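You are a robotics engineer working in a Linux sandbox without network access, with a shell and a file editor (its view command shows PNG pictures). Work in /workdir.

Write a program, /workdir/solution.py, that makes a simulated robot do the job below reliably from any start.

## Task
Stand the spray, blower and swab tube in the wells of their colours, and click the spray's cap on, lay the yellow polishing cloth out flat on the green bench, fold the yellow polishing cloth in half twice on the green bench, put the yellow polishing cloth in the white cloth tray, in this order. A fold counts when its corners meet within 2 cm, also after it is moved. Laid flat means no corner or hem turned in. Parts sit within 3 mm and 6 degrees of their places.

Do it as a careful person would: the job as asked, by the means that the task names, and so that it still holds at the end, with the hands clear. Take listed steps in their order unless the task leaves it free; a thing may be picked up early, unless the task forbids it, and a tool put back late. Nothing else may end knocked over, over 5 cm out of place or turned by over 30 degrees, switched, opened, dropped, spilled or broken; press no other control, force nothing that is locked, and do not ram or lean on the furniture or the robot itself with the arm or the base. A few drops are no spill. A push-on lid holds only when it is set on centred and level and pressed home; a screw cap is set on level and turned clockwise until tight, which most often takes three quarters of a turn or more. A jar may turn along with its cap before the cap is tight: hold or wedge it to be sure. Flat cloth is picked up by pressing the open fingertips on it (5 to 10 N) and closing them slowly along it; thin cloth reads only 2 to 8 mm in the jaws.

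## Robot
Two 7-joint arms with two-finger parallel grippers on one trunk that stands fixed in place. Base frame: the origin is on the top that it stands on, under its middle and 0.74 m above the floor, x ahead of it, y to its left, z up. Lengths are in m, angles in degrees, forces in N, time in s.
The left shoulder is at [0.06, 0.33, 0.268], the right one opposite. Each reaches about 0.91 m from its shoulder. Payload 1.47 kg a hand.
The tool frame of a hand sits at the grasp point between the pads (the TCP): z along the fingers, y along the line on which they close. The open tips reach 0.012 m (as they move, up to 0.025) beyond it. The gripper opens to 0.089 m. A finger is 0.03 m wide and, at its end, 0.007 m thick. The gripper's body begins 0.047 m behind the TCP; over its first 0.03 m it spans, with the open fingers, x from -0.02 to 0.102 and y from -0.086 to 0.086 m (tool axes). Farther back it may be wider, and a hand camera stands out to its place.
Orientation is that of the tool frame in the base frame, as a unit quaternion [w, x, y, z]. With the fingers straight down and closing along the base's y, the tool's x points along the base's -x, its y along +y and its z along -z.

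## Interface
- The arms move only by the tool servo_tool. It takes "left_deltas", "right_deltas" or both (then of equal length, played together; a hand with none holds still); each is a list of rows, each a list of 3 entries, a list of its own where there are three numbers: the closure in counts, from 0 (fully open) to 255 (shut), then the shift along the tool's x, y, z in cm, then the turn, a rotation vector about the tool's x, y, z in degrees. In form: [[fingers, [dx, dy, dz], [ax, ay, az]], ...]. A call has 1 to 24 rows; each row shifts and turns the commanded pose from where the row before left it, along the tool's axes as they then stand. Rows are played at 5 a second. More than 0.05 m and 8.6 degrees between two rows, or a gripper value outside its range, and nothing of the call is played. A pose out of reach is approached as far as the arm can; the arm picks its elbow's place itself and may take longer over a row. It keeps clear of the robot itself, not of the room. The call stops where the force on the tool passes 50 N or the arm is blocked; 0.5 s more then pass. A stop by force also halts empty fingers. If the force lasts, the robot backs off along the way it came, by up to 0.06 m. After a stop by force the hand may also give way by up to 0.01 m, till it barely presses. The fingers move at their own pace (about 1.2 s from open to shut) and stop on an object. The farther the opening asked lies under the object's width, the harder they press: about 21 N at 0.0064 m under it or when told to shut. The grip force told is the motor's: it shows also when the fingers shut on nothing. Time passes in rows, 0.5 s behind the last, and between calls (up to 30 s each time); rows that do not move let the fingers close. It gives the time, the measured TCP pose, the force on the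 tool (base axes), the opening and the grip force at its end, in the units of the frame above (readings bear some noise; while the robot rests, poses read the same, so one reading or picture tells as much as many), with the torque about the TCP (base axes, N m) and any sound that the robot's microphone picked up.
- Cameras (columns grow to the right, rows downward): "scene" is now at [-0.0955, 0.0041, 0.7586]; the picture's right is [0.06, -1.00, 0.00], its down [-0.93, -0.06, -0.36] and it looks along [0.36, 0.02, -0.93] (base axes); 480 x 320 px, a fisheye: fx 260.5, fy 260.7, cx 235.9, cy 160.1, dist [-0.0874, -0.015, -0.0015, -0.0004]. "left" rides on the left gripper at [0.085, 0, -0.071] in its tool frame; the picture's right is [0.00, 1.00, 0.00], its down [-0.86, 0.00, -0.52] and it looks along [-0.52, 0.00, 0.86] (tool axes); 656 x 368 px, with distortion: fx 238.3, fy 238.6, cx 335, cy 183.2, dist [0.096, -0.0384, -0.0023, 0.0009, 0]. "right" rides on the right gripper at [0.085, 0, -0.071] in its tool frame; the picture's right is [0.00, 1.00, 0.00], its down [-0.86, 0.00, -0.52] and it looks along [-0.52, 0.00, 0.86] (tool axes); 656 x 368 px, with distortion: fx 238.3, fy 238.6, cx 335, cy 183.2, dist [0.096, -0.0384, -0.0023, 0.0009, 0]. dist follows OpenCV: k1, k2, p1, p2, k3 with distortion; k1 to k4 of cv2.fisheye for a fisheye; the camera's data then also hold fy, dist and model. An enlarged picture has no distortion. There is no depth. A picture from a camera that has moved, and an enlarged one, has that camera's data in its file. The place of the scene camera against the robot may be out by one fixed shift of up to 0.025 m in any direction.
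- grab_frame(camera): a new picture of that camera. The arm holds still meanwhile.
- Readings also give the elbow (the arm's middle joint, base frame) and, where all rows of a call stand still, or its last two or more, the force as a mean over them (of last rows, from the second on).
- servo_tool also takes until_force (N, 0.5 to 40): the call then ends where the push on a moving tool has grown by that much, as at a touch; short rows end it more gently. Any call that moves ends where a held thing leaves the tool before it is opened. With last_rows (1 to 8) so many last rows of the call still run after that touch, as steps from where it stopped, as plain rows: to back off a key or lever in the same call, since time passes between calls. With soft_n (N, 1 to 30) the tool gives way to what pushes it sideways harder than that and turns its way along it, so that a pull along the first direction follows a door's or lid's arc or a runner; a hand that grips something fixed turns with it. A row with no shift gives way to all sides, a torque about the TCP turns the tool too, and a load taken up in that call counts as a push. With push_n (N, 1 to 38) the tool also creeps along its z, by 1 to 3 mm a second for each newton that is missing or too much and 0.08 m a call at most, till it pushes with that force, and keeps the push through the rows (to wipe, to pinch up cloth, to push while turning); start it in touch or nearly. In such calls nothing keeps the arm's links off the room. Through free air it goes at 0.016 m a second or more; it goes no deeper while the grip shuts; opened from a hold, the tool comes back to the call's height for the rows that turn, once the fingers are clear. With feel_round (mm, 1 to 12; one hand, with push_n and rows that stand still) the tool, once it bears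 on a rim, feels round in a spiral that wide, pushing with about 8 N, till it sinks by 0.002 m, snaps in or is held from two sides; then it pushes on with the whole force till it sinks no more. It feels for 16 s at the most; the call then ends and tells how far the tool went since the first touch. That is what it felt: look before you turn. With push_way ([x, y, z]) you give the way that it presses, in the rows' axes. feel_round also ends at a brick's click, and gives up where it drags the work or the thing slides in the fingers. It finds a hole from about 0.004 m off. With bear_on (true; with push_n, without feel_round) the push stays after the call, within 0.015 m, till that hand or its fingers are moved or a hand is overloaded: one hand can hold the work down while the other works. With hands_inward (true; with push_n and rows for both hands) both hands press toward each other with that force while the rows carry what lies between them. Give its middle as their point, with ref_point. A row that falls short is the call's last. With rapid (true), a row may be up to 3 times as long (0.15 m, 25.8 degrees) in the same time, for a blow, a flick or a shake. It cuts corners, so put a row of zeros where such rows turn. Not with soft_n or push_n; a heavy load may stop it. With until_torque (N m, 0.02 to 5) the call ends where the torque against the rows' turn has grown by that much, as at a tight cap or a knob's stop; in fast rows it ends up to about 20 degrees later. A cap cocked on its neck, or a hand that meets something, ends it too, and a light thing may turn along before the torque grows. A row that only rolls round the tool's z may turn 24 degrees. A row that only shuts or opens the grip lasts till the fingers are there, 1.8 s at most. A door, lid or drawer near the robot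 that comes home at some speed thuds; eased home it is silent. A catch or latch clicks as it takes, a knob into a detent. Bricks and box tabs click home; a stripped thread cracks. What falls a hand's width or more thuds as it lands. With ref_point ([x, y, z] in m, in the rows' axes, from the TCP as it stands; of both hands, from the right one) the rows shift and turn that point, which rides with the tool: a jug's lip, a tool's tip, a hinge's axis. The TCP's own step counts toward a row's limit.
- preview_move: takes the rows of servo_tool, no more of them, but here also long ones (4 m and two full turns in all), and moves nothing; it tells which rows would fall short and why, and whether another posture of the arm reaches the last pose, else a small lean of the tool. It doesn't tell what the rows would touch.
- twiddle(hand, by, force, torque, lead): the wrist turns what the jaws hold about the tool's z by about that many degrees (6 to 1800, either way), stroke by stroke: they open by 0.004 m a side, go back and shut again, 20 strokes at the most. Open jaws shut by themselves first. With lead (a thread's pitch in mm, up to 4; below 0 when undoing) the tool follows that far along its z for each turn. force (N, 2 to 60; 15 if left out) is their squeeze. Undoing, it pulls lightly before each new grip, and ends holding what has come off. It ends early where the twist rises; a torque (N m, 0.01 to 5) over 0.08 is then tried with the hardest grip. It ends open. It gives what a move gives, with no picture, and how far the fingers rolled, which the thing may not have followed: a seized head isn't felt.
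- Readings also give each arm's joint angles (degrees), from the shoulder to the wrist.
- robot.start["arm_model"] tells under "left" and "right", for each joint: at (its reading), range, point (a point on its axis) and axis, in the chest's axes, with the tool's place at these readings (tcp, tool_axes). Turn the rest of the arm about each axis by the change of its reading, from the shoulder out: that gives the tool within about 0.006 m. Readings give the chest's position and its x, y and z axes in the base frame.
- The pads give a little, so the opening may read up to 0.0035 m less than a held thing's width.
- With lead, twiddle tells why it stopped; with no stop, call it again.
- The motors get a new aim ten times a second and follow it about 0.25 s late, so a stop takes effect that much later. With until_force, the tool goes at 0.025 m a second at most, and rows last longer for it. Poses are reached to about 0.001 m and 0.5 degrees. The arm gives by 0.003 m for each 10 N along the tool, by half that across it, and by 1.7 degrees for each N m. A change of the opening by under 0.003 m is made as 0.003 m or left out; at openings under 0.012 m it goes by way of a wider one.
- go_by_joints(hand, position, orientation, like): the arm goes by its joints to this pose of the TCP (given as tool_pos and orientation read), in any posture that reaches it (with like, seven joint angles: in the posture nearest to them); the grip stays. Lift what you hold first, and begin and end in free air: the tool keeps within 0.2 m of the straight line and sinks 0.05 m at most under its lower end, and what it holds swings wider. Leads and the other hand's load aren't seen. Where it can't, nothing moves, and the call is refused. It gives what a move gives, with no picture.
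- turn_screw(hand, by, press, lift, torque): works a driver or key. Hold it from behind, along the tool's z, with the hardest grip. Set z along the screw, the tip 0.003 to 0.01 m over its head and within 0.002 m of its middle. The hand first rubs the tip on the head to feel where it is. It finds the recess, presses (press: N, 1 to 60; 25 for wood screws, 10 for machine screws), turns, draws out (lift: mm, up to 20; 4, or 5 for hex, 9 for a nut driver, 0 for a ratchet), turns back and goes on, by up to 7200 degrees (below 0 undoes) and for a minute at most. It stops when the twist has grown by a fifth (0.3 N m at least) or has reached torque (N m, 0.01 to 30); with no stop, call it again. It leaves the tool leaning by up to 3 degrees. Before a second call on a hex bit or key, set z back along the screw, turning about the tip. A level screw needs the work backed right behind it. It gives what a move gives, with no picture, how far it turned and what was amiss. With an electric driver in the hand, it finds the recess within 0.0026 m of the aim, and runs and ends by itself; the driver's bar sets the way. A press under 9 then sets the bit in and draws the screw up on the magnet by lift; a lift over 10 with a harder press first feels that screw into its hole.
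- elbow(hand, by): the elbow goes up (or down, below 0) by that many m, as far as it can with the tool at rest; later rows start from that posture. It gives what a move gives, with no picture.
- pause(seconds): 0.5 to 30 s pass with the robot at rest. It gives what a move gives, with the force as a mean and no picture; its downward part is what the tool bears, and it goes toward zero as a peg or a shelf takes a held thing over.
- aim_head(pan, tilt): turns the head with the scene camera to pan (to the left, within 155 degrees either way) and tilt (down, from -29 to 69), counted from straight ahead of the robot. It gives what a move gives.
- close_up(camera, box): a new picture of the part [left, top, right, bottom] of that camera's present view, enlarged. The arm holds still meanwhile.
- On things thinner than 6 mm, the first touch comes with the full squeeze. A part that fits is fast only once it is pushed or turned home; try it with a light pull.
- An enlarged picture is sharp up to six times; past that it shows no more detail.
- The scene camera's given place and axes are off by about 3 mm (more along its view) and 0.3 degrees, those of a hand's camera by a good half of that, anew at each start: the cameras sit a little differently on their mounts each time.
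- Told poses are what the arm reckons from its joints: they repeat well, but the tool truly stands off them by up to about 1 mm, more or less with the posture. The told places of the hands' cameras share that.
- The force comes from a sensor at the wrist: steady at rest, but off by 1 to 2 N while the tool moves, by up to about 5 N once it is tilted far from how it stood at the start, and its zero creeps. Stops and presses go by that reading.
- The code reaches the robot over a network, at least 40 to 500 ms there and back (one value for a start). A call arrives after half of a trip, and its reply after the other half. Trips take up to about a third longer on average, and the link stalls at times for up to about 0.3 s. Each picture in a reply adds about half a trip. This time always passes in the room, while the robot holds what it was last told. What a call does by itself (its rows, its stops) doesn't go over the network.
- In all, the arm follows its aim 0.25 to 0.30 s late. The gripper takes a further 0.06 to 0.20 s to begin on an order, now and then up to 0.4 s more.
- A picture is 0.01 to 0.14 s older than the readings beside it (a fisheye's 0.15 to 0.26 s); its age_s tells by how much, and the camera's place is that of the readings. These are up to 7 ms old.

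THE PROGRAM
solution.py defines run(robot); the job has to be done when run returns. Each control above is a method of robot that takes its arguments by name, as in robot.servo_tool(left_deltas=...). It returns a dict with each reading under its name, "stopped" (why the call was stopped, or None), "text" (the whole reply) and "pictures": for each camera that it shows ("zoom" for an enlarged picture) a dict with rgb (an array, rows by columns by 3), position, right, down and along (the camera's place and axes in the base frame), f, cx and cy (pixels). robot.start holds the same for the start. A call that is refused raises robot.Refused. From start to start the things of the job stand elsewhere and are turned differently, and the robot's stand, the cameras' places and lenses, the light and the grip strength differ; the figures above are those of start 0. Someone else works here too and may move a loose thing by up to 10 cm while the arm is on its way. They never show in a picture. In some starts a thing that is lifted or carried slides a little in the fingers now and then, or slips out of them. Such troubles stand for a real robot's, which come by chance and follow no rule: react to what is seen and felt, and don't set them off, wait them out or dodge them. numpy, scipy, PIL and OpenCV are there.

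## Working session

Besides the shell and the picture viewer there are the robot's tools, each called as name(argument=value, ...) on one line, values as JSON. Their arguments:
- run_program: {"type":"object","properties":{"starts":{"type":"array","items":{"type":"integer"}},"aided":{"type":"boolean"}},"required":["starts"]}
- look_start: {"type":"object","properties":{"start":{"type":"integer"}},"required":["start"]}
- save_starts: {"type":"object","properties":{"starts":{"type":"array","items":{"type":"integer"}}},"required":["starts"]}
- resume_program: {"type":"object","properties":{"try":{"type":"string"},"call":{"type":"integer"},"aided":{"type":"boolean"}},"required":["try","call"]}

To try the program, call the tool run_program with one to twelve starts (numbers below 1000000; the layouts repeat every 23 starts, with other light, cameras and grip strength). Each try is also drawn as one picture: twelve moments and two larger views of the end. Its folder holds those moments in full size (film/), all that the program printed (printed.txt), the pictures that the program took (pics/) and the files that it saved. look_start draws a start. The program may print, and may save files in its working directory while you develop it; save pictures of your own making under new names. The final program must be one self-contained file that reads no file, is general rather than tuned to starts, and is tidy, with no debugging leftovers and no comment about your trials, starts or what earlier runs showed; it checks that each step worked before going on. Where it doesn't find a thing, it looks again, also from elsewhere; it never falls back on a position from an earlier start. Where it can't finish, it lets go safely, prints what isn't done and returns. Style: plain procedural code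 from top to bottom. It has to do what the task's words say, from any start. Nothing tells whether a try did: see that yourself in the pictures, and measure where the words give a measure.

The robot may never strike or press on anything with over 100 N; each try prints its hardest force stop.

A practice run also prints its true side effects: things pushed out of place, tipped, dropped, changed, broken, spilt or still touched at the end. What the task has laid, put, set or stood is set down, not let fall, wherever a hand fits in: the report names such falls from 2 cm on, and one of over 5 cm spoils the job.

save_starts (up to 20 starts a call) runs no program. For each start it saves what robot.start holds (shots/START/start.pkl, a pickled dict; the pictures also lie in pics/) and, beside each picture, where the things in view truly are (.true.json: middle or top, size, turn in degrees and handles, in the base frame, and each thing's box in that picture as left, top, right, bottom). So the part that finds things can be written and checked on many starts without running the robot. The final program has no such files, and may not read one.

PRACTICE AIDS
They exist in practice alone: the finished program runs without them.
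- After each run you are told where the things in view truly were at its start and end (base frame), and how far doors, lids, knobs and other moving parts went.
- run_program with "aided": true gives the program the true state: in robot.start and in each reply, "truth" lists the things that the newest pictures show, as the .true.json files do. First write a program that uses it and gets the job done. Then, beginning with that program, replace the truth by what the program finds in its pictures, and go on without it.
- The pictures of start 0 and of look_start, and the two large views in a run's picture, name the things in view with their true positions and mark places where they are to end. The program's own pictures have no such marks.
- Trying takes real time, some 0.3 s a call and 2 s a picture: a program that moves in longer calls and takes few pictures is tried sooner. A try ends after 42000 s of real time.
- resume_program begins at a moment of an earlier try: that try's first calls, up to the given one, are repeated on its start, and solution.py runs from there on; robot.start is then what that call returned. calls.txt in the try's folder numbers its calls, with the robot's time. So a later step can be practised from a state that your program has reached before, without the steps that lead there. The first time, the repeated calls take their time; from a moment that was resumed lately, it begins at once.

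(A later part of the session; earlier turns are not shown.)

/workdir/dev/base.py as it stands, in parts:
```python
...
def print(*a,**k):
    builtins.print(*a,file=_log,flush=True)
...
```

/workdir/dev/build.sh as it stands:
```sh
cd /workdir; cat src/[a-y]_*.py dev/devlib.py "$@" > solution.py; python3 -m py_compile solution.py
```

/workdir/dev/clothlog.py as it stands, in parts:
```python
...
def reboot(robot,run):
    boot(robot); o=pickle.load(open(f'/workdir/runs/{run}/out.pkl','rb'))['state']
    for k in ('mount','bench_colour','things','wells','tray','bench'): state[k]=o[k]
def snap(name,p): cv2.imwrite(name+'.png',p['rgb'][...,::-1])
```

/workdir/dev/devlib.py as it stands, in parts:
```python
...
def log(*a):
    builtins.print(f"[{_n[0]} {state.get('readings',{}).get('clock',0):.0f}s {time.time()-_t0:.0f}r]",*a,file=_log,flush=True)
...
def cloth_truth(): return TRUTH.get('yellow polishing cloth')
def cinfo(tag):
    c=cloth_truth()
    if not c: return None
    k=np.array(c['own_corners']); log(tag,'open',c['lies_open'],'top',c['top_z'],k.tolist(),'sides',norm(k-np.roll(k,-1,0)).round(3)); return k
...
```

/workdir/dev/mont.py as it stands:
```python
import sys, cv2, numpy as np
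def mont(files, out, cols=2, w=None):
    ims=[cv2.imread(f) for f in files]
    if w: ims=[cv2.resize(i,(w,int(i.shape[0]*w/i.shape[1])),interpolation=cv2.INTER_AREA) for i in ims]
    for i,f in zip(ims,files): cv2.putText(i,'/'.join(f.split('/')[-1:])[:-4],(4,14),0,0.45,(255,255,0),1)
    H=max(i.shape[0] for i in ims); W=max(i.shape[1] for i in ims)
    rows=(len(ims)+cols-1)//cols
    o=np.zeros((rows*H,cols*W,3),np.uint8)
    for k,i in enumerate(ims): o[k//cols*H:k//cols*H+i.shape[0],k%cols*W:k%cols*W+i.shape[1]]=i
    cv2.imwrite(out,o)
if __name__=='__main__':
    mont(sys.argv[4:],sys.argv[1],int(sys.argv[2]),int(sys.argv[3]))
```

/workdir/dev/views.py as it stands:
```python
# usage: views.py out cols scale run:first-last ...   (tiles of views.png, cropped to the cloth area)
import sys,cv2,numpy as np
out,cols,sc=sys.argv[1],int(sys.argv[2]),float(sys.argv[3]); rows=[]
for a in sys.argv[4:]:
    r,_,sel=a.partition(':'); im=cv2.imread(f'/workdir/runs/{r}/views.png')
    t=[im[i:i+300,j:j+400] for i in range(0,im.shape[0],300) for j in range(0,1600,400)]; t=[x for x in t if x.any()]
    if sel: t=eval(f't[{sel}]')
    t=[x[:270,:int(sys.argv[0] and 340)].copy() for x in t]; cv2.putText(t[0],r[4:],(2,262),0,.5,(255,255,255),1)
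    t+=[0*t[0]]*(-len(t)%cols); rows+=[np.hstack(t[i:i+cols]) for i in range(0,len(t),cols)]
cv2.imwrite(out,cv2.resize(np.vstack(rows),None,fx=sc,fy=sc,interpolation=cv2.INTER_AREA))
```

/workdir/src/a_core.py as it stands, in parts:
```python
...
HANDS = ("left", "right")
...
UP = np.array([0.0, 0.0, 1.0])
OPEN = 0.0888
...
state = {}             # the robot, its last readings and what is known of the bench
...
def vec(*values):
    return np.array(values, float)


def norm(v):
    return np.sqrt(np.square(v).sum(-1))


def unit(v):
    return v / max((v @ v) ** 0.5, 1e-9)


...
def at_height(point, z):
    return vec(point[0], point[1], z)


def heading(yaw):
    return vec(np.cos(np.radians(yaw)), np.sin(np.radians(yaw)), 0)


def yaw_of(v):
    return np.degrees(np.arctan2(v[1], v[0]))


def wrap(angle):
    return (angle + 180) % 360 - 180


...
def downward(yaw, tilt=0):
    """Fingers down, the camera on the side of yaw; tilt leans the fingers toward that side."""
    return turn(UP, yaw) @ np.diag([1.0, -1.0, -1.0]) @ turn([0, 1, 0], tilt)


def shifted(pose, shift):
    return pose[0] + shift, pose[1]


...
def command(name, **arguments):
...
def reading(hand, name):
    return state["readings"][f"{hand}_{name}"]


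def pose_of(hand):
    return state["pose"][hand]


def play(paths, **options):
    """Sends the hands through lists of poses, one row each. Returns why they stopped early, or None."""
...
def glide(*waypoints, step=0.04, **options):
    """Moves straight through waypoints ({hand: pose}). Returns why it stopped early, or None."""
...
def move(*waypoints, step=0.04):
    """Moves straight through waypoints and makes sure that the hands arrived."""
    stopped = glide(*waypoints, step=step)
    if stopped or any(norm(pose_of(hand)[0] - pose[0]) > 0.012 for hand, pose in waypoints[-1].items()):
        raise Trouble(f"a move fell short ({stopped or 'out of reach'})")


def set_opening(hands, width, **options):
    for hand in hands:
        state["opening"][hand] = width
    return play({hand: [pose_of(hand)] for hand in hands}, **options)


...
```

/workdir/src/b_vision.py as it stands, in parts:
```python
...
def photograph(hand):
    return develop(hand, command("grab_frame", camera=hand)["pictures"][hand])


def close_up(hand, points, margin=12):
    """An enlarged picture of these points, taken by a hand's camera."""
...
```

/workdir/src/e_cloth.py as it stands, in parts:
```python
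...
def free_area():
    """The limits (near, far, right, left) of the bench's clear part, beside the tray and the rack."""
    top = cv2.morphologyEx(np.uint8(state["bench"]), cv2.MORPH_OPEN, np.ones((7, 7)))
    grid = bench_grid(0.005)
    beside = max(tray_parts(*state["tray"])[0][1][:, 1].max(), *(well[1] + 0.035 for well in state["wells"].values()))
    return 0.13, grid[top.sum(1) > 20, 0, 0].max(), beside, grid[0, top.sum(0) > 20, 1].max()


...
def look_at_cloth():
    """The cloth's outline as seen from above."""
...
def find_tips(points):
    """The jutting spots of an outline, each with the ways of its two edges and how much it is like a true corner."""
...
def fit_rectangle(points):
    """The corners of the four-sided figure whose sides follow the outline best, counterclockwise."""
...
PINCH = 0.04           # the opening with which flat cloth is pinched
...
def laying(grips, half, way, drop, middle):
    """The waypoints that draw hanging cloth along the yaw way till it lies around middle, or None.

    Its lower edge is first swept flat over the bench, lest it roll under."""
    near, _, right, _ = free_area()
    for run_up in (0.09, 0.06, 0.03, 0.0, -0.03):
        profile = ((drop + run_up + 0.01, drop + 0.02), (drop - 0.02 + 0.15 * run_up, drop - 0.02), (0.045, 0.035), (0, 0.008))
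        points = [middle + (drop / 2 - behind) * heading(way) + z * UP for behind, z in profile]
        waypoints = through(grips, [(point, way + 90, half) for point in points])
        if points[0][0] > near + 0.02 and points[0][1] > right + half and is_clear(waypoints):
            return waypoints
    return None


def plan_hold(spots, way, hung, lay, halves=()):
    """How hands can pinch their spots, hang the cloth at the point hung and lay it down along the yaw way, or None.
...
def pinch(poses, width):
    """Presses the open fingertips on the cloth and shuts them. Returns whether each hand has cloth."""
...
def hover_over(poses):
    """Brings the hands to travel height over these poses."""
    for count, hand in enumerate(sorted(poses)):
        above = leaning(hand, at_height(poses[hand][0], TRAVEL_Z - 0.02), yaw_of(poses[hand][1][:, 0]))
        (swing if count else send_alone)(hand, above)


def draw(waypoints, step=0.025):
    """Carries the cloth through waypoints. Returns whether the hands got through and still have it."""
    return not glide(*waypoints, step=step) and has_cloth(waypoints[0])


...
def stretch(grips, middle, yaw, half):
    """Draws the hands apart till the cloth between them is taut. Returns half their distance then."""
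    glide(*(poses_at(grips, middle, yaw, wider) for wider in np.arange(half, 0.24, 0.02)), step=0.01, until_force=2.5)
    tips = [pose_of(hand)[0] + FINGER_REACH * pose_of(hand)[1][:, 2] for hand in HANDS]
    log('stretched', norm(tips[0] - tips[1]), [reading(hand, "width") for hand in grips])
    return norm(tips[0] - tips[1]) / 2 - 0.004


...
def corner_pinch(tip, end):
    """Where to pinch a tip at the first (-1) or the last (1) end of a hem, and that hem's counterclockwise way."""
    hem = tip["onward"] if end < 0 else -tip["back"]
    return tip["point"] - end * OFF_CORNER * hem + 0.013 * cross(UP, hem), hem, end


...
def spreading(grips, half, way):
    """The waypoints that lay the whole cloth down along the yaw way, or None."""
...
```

View /tmp/m.png

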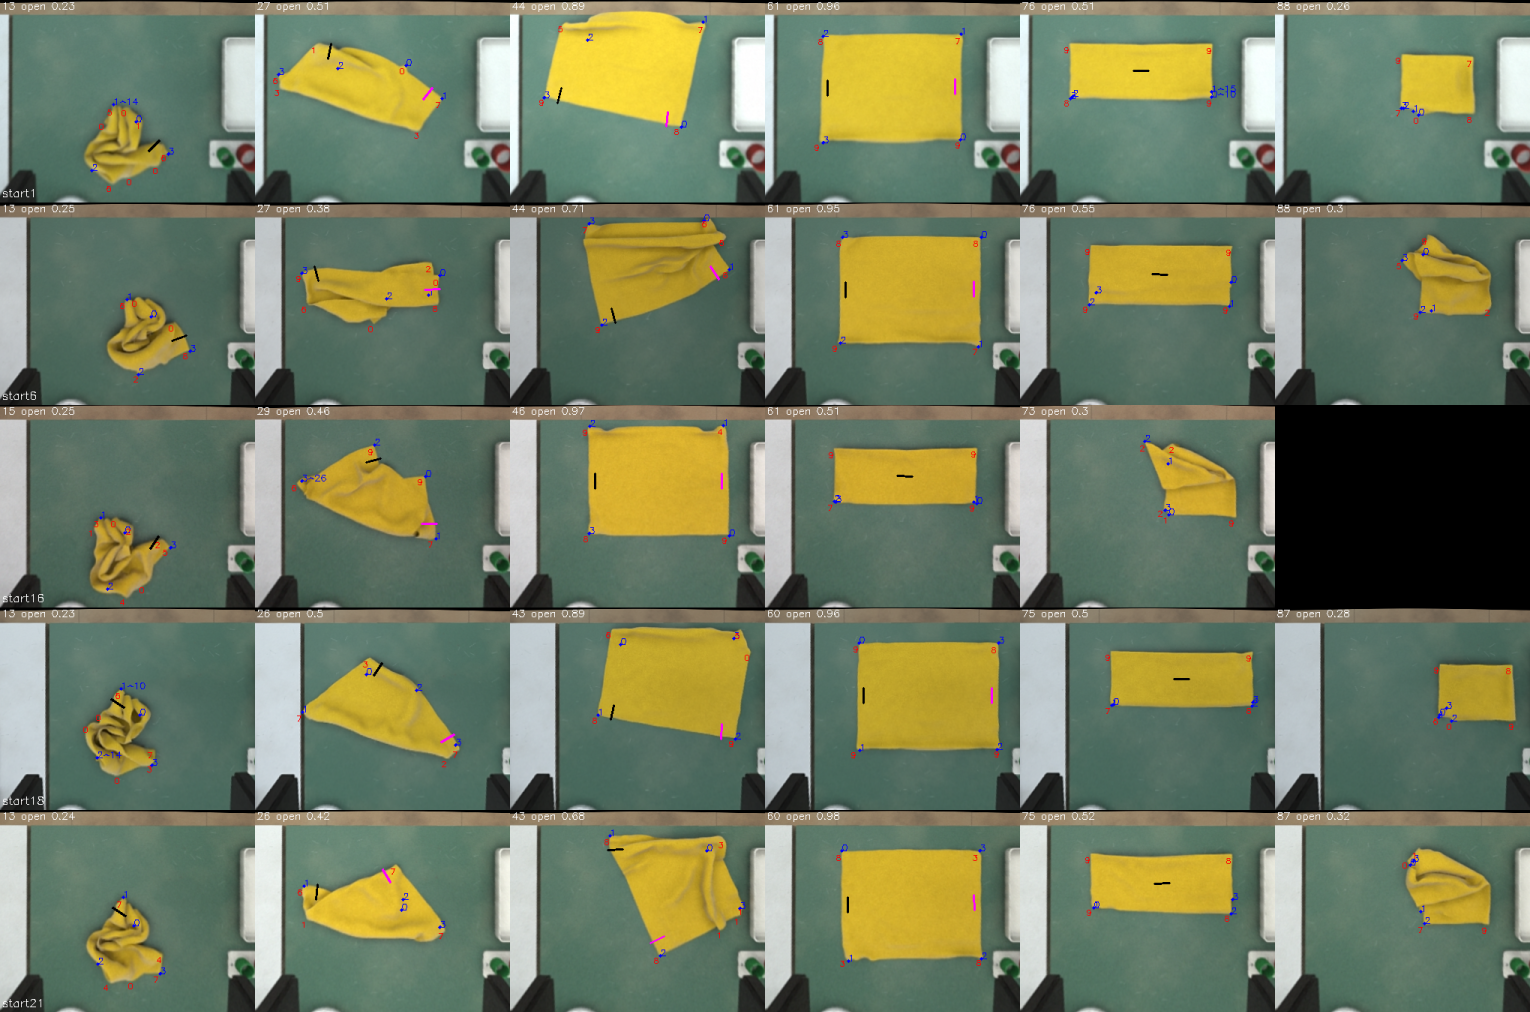

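View /tmp/m2.png

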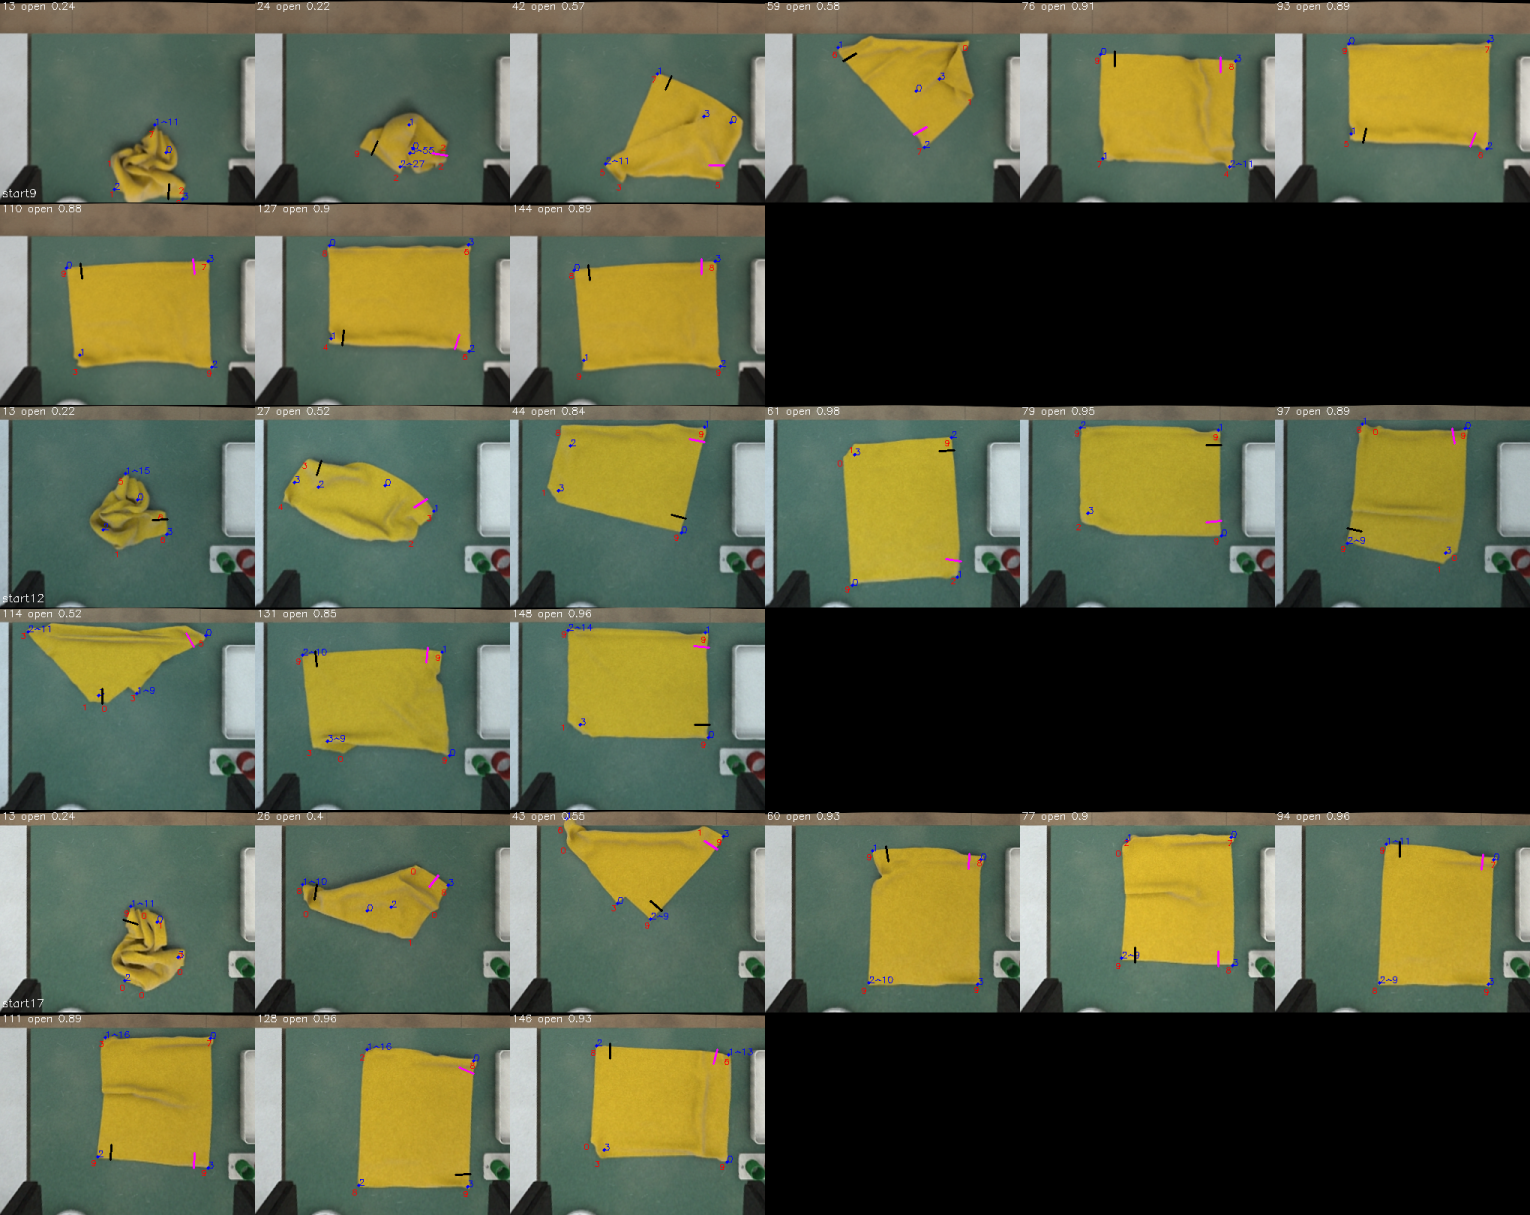

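```bash
cd /workdir
cat >> dev/clothlog.py <<'EOF'
def K():
    command('grab_frame',camera='left'); return np.array(cloth_truth()['own_corners'])
def rows(hand,items,**o):
    """items: (width, base-frame shift)"""
    R=pose_of(hand)[1]; state['opening'][hand]=items[-1][0]
    return command('servo_tool',**{hand+'_deltas':[[int(round(255*(1-w/OPEN))),(100*np.asarray(d,float)@R).tolist(),[0,0,0]] for w,d in items]},**o)
def tipcam(hand,name):
    p=pose_of(hand); t=p[0]+p[1][:,2]*0.02; snap(name,close_up(hand,[t+p[1][:,1]*.045,t-p[1][:,1]*.045,t+[0,0,.02]],4))
EOF
cat > dev/e18.py <<'EOF'
def run(robot):
    reboot(robot,'024_start16'); h='left'; Z=np.zeros(3)
    try:
        pts=look_at_cloth(); c=fit_rectangle(pts).mean(0)
        for i,(dy,push,w,slow,dx) in enumerate([(0,8,.045,0,0),(.06,16,.045,0,0),(-.06,8,.045,1,0),(.1,4,.045,0,0),(-.1,25,.045,0,0),(.03,8,.07,0,0),(-.03,8,.045,0,.03),(-.08,16,.045,1,0)]):
            pose=(c+[dx,dy,0.028],downward(0))
            if i==0: hover_over({h:pose})
            state['opening'][h]=w; move({h:shifted(pose,.03*UP)}); glide({h:pose},step=.008); k0=K(); t=state['readings']['clock']
            if slow: rows(h,[(w,Z)]*3+[(x,Z) for x in np.arange(w,0.012,-.0032)]+[(0,Z)],push_n=push)
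            else: rows(h,[(w,Z)]*3+[(0,Z)],push_n=push)
            w1=reading(h,'width'); t=state['readings']['clock']-t; z=pose_of(h)[0][2]
            glide({h:shifted(pose,.04*UP)},step=.01); k1=K(); tipcam(h,f'p{i}')
            log((dy,push,w,slow,dx),'t %.1f z %.4f w'%(t,z),w1,reading(h,'width'),'moved',((k1-k0)[:,:2]*1000).round().astype(int).tolist())
            glide({h:pose},step=.01); rows(h,[(0,Z)]*3+[(w+.01,Z)],push_n=6); glide({h:shifted(pose,.04*UP)},step=.01); k2=K()
            log('   back',((k2-k0)[:,:2]*1000).round().astype(int).tolist(),cloth_truth()['top_z'])
        look_at_cloth()
    except Trouble as t: log('TROUBLE',t); print(t)
EOF
sh dev/build.sh dev/clothlog.py dev/e18.py
```

```text
(no output)
```

resume_program(try="runs/024_start16", call=61, aided=true)

```text
start 16: the program ran to its end; ended at 281 s after 94 calls; force stops 0; side effects: none; picture: runs/025_start16/film.png
truly, at the start (base frame, m): dust blower middle [0.412, -0.403, 0.063], turned 159.0 degrees; swab tube middle [0.547, -0.364, 0.045], turned -180.0 degrees; spray cap middle [0.135, -0.233, 0.015], turned 34.0 degrees; yellow polishing cloth middle [0.25, 0.196, 0.018], its own corners [[0.31, 0.188, 0.001], [0.35, 0.252, 0.005], [0.159, 0.234, 0.001], [0.27, 0.066, 0.002]], 25% lying open; green bench top [0.21, 0.0, 0.0], turned 90.0 degrees; white cloth tray top [0.43, -0.22, 0.004], turned 90.0 degrees; white cloth tray middle [0.43, -0.22, 0.013], turned 90.0 degrees
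truly, at the end (base frame, m): cleaner spray middle [0.203, -0.364, 0.055], turned -45.0 degrees; dust blower middle [0.412, -0.403, 0.063], turned 159.0 degrees; swab tube middle [0.547, -0.364, 0.045], turned -180.0 degrees; spray cap middle [0.135, -0.233, 0.015], turned 34.0 degrees; yellow polishing cloth middle [0.46, 0.157, 0.005], its own corners [[0.386, -0.003, 0.002], [0.393, -0.006, 0.001], [0.383, 0.311, 0.001], [0.39, 0.313, 0.003]], 44% lying open; green bench top [0.21, 0.0, 0.0], turned 90.0 degrees; white cloth tray top [0.43, -0.22, 0.004], turned 90.0 degrees; white cloth tray middle [0.43, -0.22, 0.013], turned 90.0 degrees
```

```bash
cd /workdir; d=$(ls -d runs/*_start16 | tail -1); cut -c1-200 $d/log.txt; python3 dev/mont.py /tmp/m.png 3 480 $d/p?.png $d/views.png
```

```text
[2 143s 377r] cloth open 0.51 top 0.016 [[0.388, -0.044, 0.002], [0.392, -0.037, 0.001], [0.393, 0.335, 0.004], [0.392, 0.332, 0.006]] sides [0.008 0.372 0.004 0.376]
[10 153s 407r] (0, 8, 0.045, 0, 0) t 3.5 z 0.0268 w 0.0044 0.0044 moved [[-1, 29], [-1, 28], [1, -21], [2, -21]]
[14 159s 427r]    back [[0, 12], [0, 12], [1, 8], [2, 8]] 0.018
[21 170s 488r] (0.06, 16, 0.045, 0, 0) t 6.5 z 0.0266 w 0.0037 0.0037 moved [[8, 22], [7, 21], [-16, -41], [-15, -39]]
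[25 176s 515r]    back [[8, 22], [7, 21], [-15, -12], [-10, -7]] 0.023
[32 192s 590r] (-0.06, 8, 0.045, 1, 0) t 10.7 z 0.0268 w 0.0041 0.0037 moved [[7, 22], [15, 7], [0, 0], [0, 0]]
[36 198s 620r]    back [[8, 2], [8, 12], [0, 0], [0, 0]] 0.034
[43 209s 681r] (0.1, 4, 0.045, 0, 0) t 6.5 z 0.0268 w 0.0048 0.0044 moved [[1, 5], [-1, 1], [1, -26], [2, -26]]
[47 215s 708r]    back [[1, 4], [-1, 1], [2, 2], [4, 3]] 0.025
[54 224s 751r] (-0.1, 25, 0.045, 0, 0) t 3.7 z 0.0267 w 0.0024 0.0024 moved [[-11, 42], [0, 29], [0, 0], [0, 0]]
[58 230s 780r]    back [[-1, -3], [7, -12], [0, 0], [0, 0]] 0.024
[65 239s 816r] (0.03, 8, 0.07, 0, 0) t 4.1 z 0.0269 w 0.0041 0.0041 moved [[-9, 18], [-10, 17], [3, -28], [2, -30]]
[69 245s 842r]    back [[-8, 15], [-10, 14], [2, -22], [2, -23]] 0.03
[76 253s 887r] (-0.03, 8, 0.045, 0, 0.03) t 3.5 z 0.0266 w 0.0041 0.0041 moved [[8, 11], [6, 10], [0, 0], [0, 0]]
[80 259s 914r]    back [[1, -5], [-1, -6], [0, 0], [0, 0]] 0.026
[87 271s 974r] (-0.08, 16, 0.045, 1, 0) t 7.1 z 0.0263 w 0.002 0.002 moved [[-9, 26], [-5, 11], [0, 0], [0, 0]]
[91 277s 999r]    back [[-6, 3], [-4, -2], [0, 0], [0, 0]] 0.022
[94 281s 1003r] cloth open 0.44 top 0.022 [[0.386, -0.003, 0.002], [0.393, -0.006, 0.001], [0.383, 0.311, 0.001], [0.39, 0.313, 0.003]] sides [0.008 0.317 0.008 0.316]
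```

View /tmp/m.png

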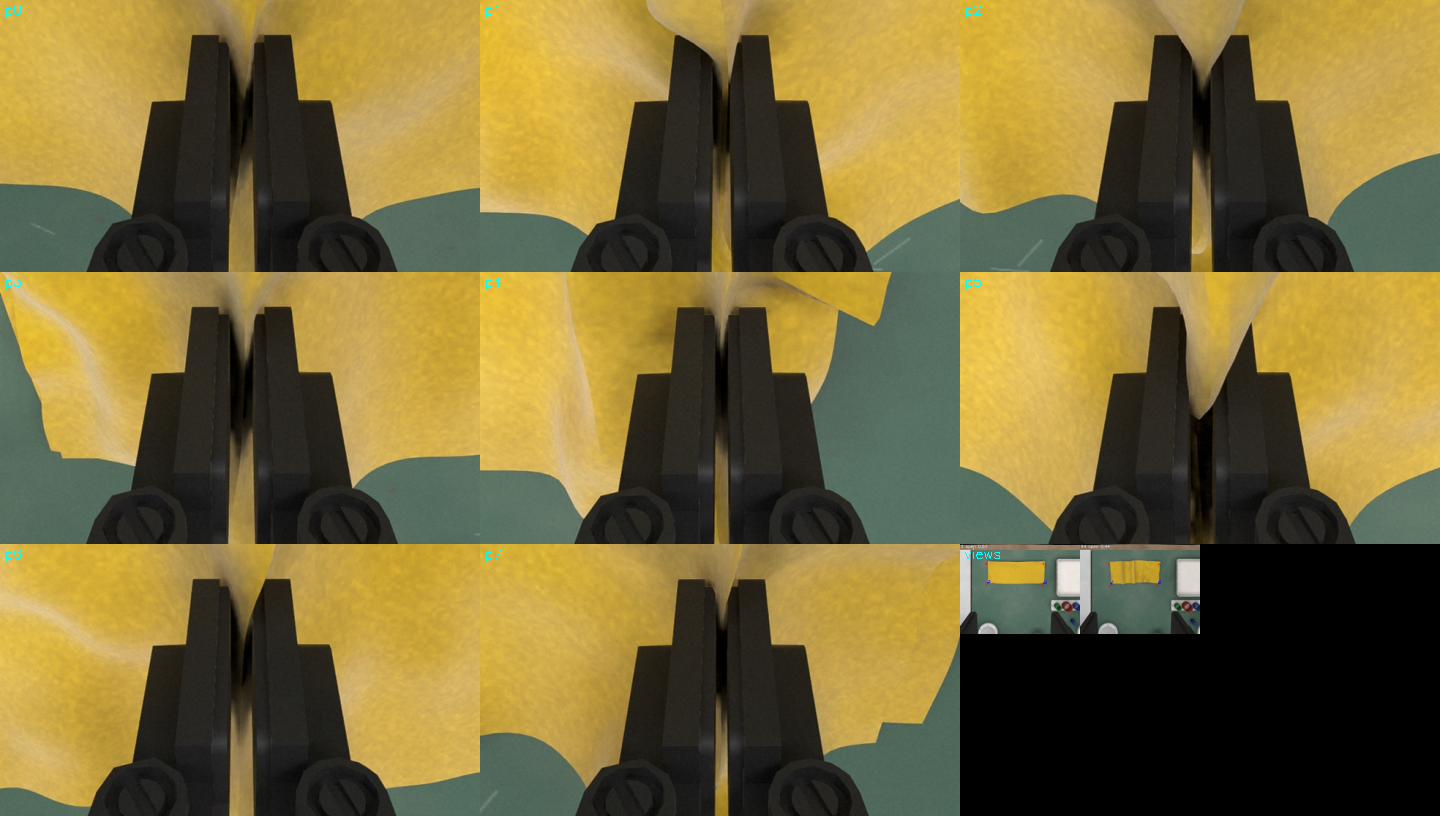

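```bash
cd /workdir
cat > dev/e19.py <<'EOF'
def run(robot):
    reboot(robot,'022_start12'); h='left'; Z=np.zeros(3)
    try:
        pts=look_at_cloth(); c=fit_rectangle(pts); k=K(); i=np.argmin(norm(c-k[3])); inward=unit(unit(c[i-1]-c[i])+unit(c[(i+1)%4]-c[i]))
        rim=pts[np.argmin(norm(pts-c[i]))]; yaw=yaw_of(inward)+90; yaw=yaw if abs(wrap(yaw))<100 else yaw+180
        for n,(push,d) in enumerate([(8,.03),(16,.03),(16,.03)]):
            pose=(at_height(rim+inward*0.006,0.029),downward(yaw))
            if n==0: hover_over({h:pose})
            state['opening'][h]=0; move({h:shifted(pose,.04*UP)}); set_opening([h],0); tipcam(h,f'p{2*n}'); glide({h:pose},step=.008); k0=K()
            rows(h,[(0,Z)]*4+[(0,inward*d/6)]*6,push_n=push)
            glide({h:shifted(pose_of(h),.04*UP)},step=.01); k1=K(); tipcam(h,f'p{2*n+1}')
            log(push,'moved',((k1-k0)*1000).round().astype(int).tolist(),inward); cinfo('')
            rim=rim+inward*d/2
        look_at_cloth()
    except Trouble as t: log('TROUBLE',t); print(t)
EOF
sh dev/build.sh dev/clothlog.py dev/e19.py
```

```text
(no output)
```

resume_program(try="runs/022_start12", call=78, aided=true)

```text
start 12: the program ran to its end; ended at 232 s after 34 calls; force stops 0; side effects: none; picture: runs/026_start12/film.png
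truly, at the start (base frame, m): cleaner spray middle [0.241, -0.262, 0.055], turned 45.0 degrees; dust blower middle [0.027, -0.126, 0.063], turned -64.0 degrees; swab tube middle [0.388, -0.328, 0.045], turned 174.0 degrees; spray cap middle [0.553, -0.341, 0.015], turned 82.0 degrees; yellow polishing cloth middle [0.362, 0.184, 0.019], its own corners [[0.398, 0.154, 0.001], [0.467, 0.185, 0.015], [0.318, 0.245, 0.001], [0.305, 0.075, 0.001]], 22% lying open; green bench top [0.21, 0.05, 0.0], turned 90.0 degrees; white cloth tray top [0.43, -0.17, 0.004], turned 90.0 degrees; white cloth tray middle [0.43, -0.17, 0.013], turned 90.0 degrees
truly, at the end (base frame, m): cleaner spray middle [0.241, -0.262, 0.055], turned 45.0 degrees; dust blower middle [0.027, -0.126, 0.063], turned -64.0 degrees; swab tube middle [0.388, -0.328, 0.045], turned 174.0 degrees; spray cap middle [0.553, -0.341, 0.015], turned 82.0 degrees; yellow polishing cloth middle [0.455, 0.18, 0.002], its own corners [[0.31, -0.01, 0.001], [0.594, -0.002, 0.001], [0.597, 0.372, 0.001], [0.363, 0.309, 0.005]], 93% lying open; green bench top [0.21, 0.05, 0.0], turned 90.0 degrees; white cloth tray top [0.43, -0.17, 0.004], turned 90.0 degrees; white cloth tray middle [0.43, -0.17, 0.013], turned 90.0 degrees
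```

```bash
cd /workdir; d=$(ls -d runs/*_start12 | tail -1); cut -c1-200 $d/log.txt; python3 dev/mont.py /tmp/m.png 3 440 $d/p?.png; python3 dev/views.py /tmp/m2.png 2 1 ${d#runs/}
```

```text
[2 192s 2r] cloth open 0.95 top 0.014 [[0.31, -0.01, 0.001], [0.594, -0.002, 0.001], [0.597, 0.372, 0.001], [0.338, 0.344, 0.001]] sides [0.284 0.374 0.261 0.355]
[13 205s 31r] 8 moved [[0, 0, 0], [0, 0, 0], [0, 0, 0], [3, -9, 0]] [ 0.7096 -0.7046  0.    ]
[13 205s 31r]  open 0.95 top 0.014 [[0.31, -0.01, 0.001], [0.594, -0.002, 0.001], [0.597, 0.372, 0.001], [0.343, 0.335, 0.001]] sides [0.284 0.374 0.257 0.347]
[22 216s 57r] 16 moved [[0, 0, 0], [0, 0, 0], [0, 0, 0], [13, -15, 4]] [ 0.7096 -0.7046  0.    ]
[22 216s 57r]  open 0.94 top 0.024 [[0.31, -0.01, 0.001], [0.594, -0.002, 0.001], [0.597, 0.372, 0.001], [0.354, 0.319, 0.005]] sides [0.284 0.374 0.249 0.332]
[31 226s 88r] 16 moved [[0, 0, 0], [0, 0, 0], [0, 0, 0], [9, -10, 3]] [ 0.7096 -0.7046  0.    ]
[31 226s 88r]  open 0.93 top 0.025 [[0.31, -0.01, 0.001], [0.594, -0.002, 0.001], [0.597, 0.372, 0.001], [0.363, 0.309, 0.005]] sides [0.284 0.374 0.242 0.323]
[34 232s 93r] cloth open 0.93 top 0.025 [[0.31, -0.01, 0.001], [0.594, -0.002, 0.001], [0.597, 0.372, 0.001], [0.363, 0.309, 0.005]] sides [0.284 0.374 0.242 0.323]
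```

View /tmp/m.png

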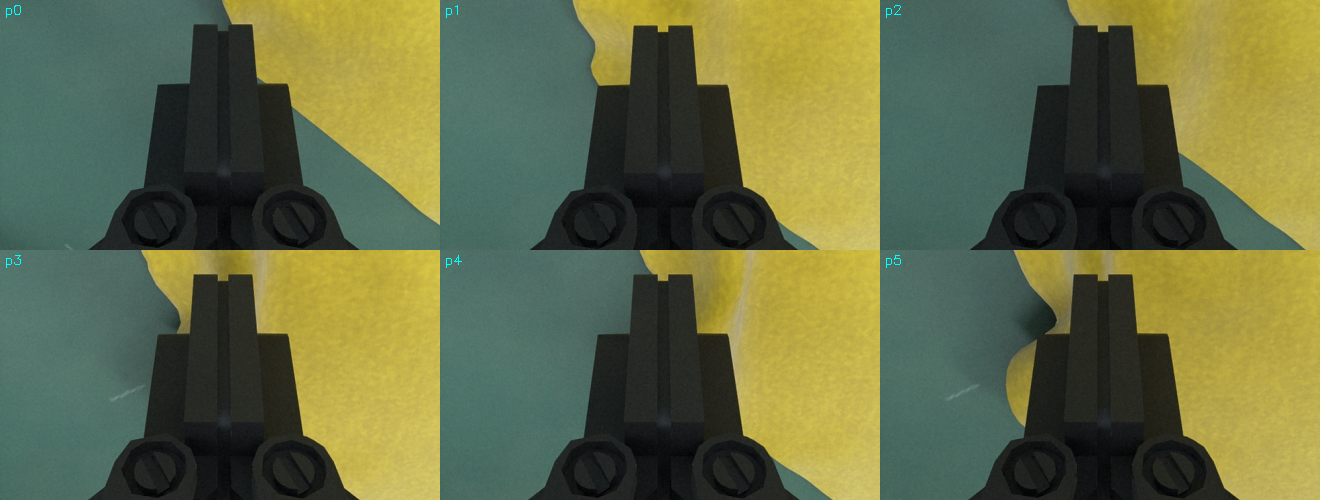

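View /tmp/m2.png

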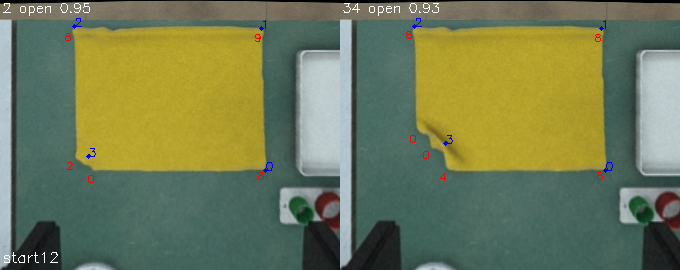

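```bash
cd /workdir
python3 - <<'EOF'
s=open('src/e_cloth.py').read()
a=s.index('    for run_up in (0.09'); b=s.index('        points = [middle + (drop / 2')
s=s[:a]+'''    hang = drop - 0.022
    for run_up in (0.1, 0.07, 0.04, 0.01, -0.02):
        profile = ((hang + run_up + 0.04, hang + 0.022), (hang + run_up + 0.02, hang + 0.005),
                   (hang + 0.2 * run_up - 0.03, hang - 0.04), (0.045, 0.035), (0, 0.008))
'''+s[b:]
open('src/e_cloth.py','w').write(s)
EOF
grep -v "pairs\|STOP" runs/024_start9/log.txt | cut -c1-190 | sed -n 12,32p
cat > dev/e20.py <<'EOF'
def run(robot):
    reboot(robot,'024_start9'); Z=np.zeros(3)
    try:
        pts=look_at_cloth(); k=K(); tips=find_tips(pts); a,b=(min(tips,key=lambda t:norm(t['point']-k[i])) for i in (1,2))
        _, _, right, left = free_area(); hung = vec(0.4, (right + left) / 2 - 0.04, 0.34)
        plan=plan_hold({"left": corner_pinch(a, -1), "right": corner_pinch(b, 1)},180,hung,spreading); grips=plan['grips']
        hover_over(plan['poses']); n=[0]
        def both():
            for h in HANDS: photograph(h); tipcam(h,f'p{h[0]}{n[0]}')
            n[0]+=1; cinfo('')
        both(); pinch(plan['poses'],PINCH); both(); draw(plan['lift']); half=stretch(grips,hung,270,plan['half']); both()
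        draw(spreading(grips,half,180)); both()
        for hand in HANDS: state["opening"][hand] = 0.02
        play({hand: [pose_of(hand)] for hand in HANDS}); both()
        glide({hand: shifted(pose_of(hand), 0.01 * heading(180) + 0.035 * UP) for hand in HANDS}, step=0.01); both()
    except Trouble as t: log('TROUBLE',t); print(t)
EOF
sed -i 's/\[t+p\[1\]\[:,1\]\*.045,t-p\[1\]\[:,1\]\*.045,t+\[0,0,.02\]\]/[t+p[1][:,1]*.07,t-p[1][:,1]*.07,t+[0,0,.02]]/' dev/clothlog.py
sh dev/build.sh dev/clothlog.py dev/e20.py
```

```text
[48 108s 359r] pinched left 0.0022
[50 116s 401r] stretched 0.3038505254182206 [0.0092, 0.0022]
[59 135s 464r] cloth open 0.58 top 0.037 [[0.408, 0.118, 0.001], [0.523, 0.326, 0.001], [0.257, 0.096, 0.001], [0.439, 0.055, 0.007]] sides [0.238 0.352 0.187 0.07 ]
[59 135s 464r] flat? [0.2655 0.2337 0.2619 0.3644] 0.07043853869447243 0.593898453716044
[64 148s 488r] pinched left 0.0022
[65 154s 526r] pinched right 0.003
[67 160s 569r] stretched 0.28438209576940493 [0.0022, 0.003]
[76 179s 633r] cloth open 0.91 top 0.02 [[0.505, 0.306, 0.001], [0.228, 0.3, 0.001], [0.206, -0.039, 0.011], [0.488, -0.055, 0.001]] sides [0.277 0.34  0.283 0.361]
[76 179s 633r] flat? [0.2799 0.3664 0.2895 0.3499] 0.009875745632831782 0.9472042816651975
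[81 190s 648r] pinched right 0.0022
[82 192s 659r] pinched left 0.0022
[84 197s 691r] stretched 0.30183946919929605 [0.0022, 0.0022]
[93 218s 750r] cloth open 0.89 top 0.025 [[0.533, 0.324, 0.001], [0.293, 0.317, 0.001], [0.253, -0.044, 0.002], [0.539, -0.049, 0.002]] sides [0.24  0.363 0.286 0.373]
[93 218s 750r] flat? [0.363  0.2713 0.3847 0.2606] 0.010142843943869079 0.9297641677013344
[98 231s 767r] pinched left 0.0052
[99 237s 796r] pinched right 0.0033
[101 243s 828r] stretched 0.29682132042993015 [0.0022, 0.003]
[110 263s 887r] cloth open 0.88 top 0.027 [[0.475, 0.343, 0.001], [0.244, 0.307, 0.001], [0.211, -0.045, 0.006], [0.493, -0.035, 0.001]] sides [0.234 0.354 0.282 0.378]
[110 263s 887r] flat? [0.3641 0.2762 0.3815 0.2657] 0.013867505930477001 0.9428348768781339
[115 275s 903r] pinched right 0.0022
[116 277s 911r] pinched left 0.0022
```

resume_program(try="runs/024_start9", call=59, aided=true)

```text
start 9: the program ran to its end; ended at 174 s after 39 calls; force stops 0; side effects: none; picture: runs/027_start9/film.png
truly, at the start (base frame, m): cleaner spray middle [0.203, -0.342, 0.055], turned -89.0 degrees; dust blower middle [0.344, -0.393, 0.063], turned -61.0 degrees; swab tube middle [0.261, -0.39, 0.045], turned -66.0 degrees; spray cap middle [0.014, -0.199, 0.015], turned 40.0 degrees; yellow polishing cloth middle [0.216, 0.13, 0.019], its own corners [[0.243, 0.078, 0.001], [0.318, 0.108, 0.011], [0.146, 0.215, 0.003], [0.12, 0.033, 0.001]], 24% lying open; green bench top [0.16, 0.0, 0.0], turned 90.0 degrees; white cloth tray top [0.38, -0.22, 0.004], turned 90.0 degrees; white cloth tray middle [0.38, -0.22, 0.013], turned 90.0 degrees; door lever middle [-0.272, -0.611, 0.281], turned to -0.0 degrees (shut 0.0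, open 40.0); door middle [-0.272, -0.9, 0.259], turned to 0.0 degrees (shut 0.0, open 100.0)
truly, at the end (base frame, m): cleaner spray middle [0.203, -0.342, 0.055], turned -89.0 degrees; dust blower middle [0.344, -0.393, 0.063], turned -61.0 degrees; swab tube middle [0.261, -0.39, 0.045], turned -66.0 degrees; spray cap middle [0.014, -0.199, 0.015], turned 40.0 degrees; yellow polishing cloth middle [0.348, 0.135, 0.003], its own corners [[0.488, 0.322, 0.001], [0.2, 0.29, 0.001], [0.208, -0.044, 0.001], [0.488, -0.049, 0.001]], 88% lying open; green bench top [0.16, 0.0, 0.0], turned 90.0 degrees; white cloth tray top [0.38, -0.22, 0.004], turned 90.0 degrees; white cloth tray middle [0.38, -0.22, 0.013], turned 90.0 degrees; red test lead middle [0.208, 0.61, 0.003]
truly, parts that move: door lever turns from 0 (shut) to 40 (open) degrees: -0 at the start, -0 to -0 on the way, -0 at the end; door turns from 0 (shut) to 100 (open) degrees: 0 at the start, 0 to 0 on the way, 0 at the end
```

```bash
cd /workdir; d=$(ls -d runs/*_start9 | tail -1); cut -c1-200 $d/log.txt; python3 dev/mont.py /tmp/m.png 3 480 $d/pl?.png $d/pr?.png
```

```text
[2 136s 349r] cloth open 0.58 top 0.037 [[0.408, 0.118, 0.001], [0.523, 0.326, 0.001], [0.257, 0.096, 0.001], [0.439, 0.055, 0.007]] sides [0.238 0.352 0.187 0.07 ]
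[9 144s 358r]  open 0.58 top 0.037 [[0.408, 0.118, 0.001], [0.523, 0.326, 0.001], [0.257, 0.096, 0.001], [0.439, 0.055, 0.007]] sides [0.238 0.352 0.187 0.07 ]
[12 150s 370r] pinched left 0.0015
[13 153s 385r] pinched right 0.0022
[17 153s 392r]  open 0.6 top 0.024 [[0.41, 0.126, 0.001], [0.525, 0.333, 0.002], [0.27, 0.084, 0.005], [0.446, 0.048, 0.009]] sides [0.237 0.356 0.18  0.086]
[19 160s 421r] STOP servo_tool stopped in row 4 (right hand): touch
[19 160s 421r] stretched 0.28970929873390605 [0.0015, 0.0022]
[23 160s 426r]  open 0.11 top 0.354 [[0.385, 0.323, 0.097], [0.368, 0.296, 0.329], [0.41, -0.049, 0.345], [0.389, -0.027, 0.084]] sides [0.234 0.348 0.263 0.35 ]
[29 169s 469r]  open 0.86 top 0.022 [[0.488, 0.322, 0.001], [0.206, 0.292, 0.003], [0.248, -0.052, 0.015], [0.488, -0.049, 0.001]] sides [0.284 0.347 0.24  0.371]
[34 171s 479r]  open 0.87 top 0.023 [[0.488, 0.322, 0.001], [0.2, 0.291, 0.001], [0.223, -0.05, 0.011], [0.488, -0.049, 0.001]] sides [0.29  0.342 0.265 0.371]
[39 173s 485r]  open 0.88 top 0.023 [[0.488, 0.322, 0.001], [0.2, 0.29, 0.001], [0.208, -0.044, 0.001], [0.488, -0.049, 0.001]] sides [0.29  0.334 0.28  0.371]
```

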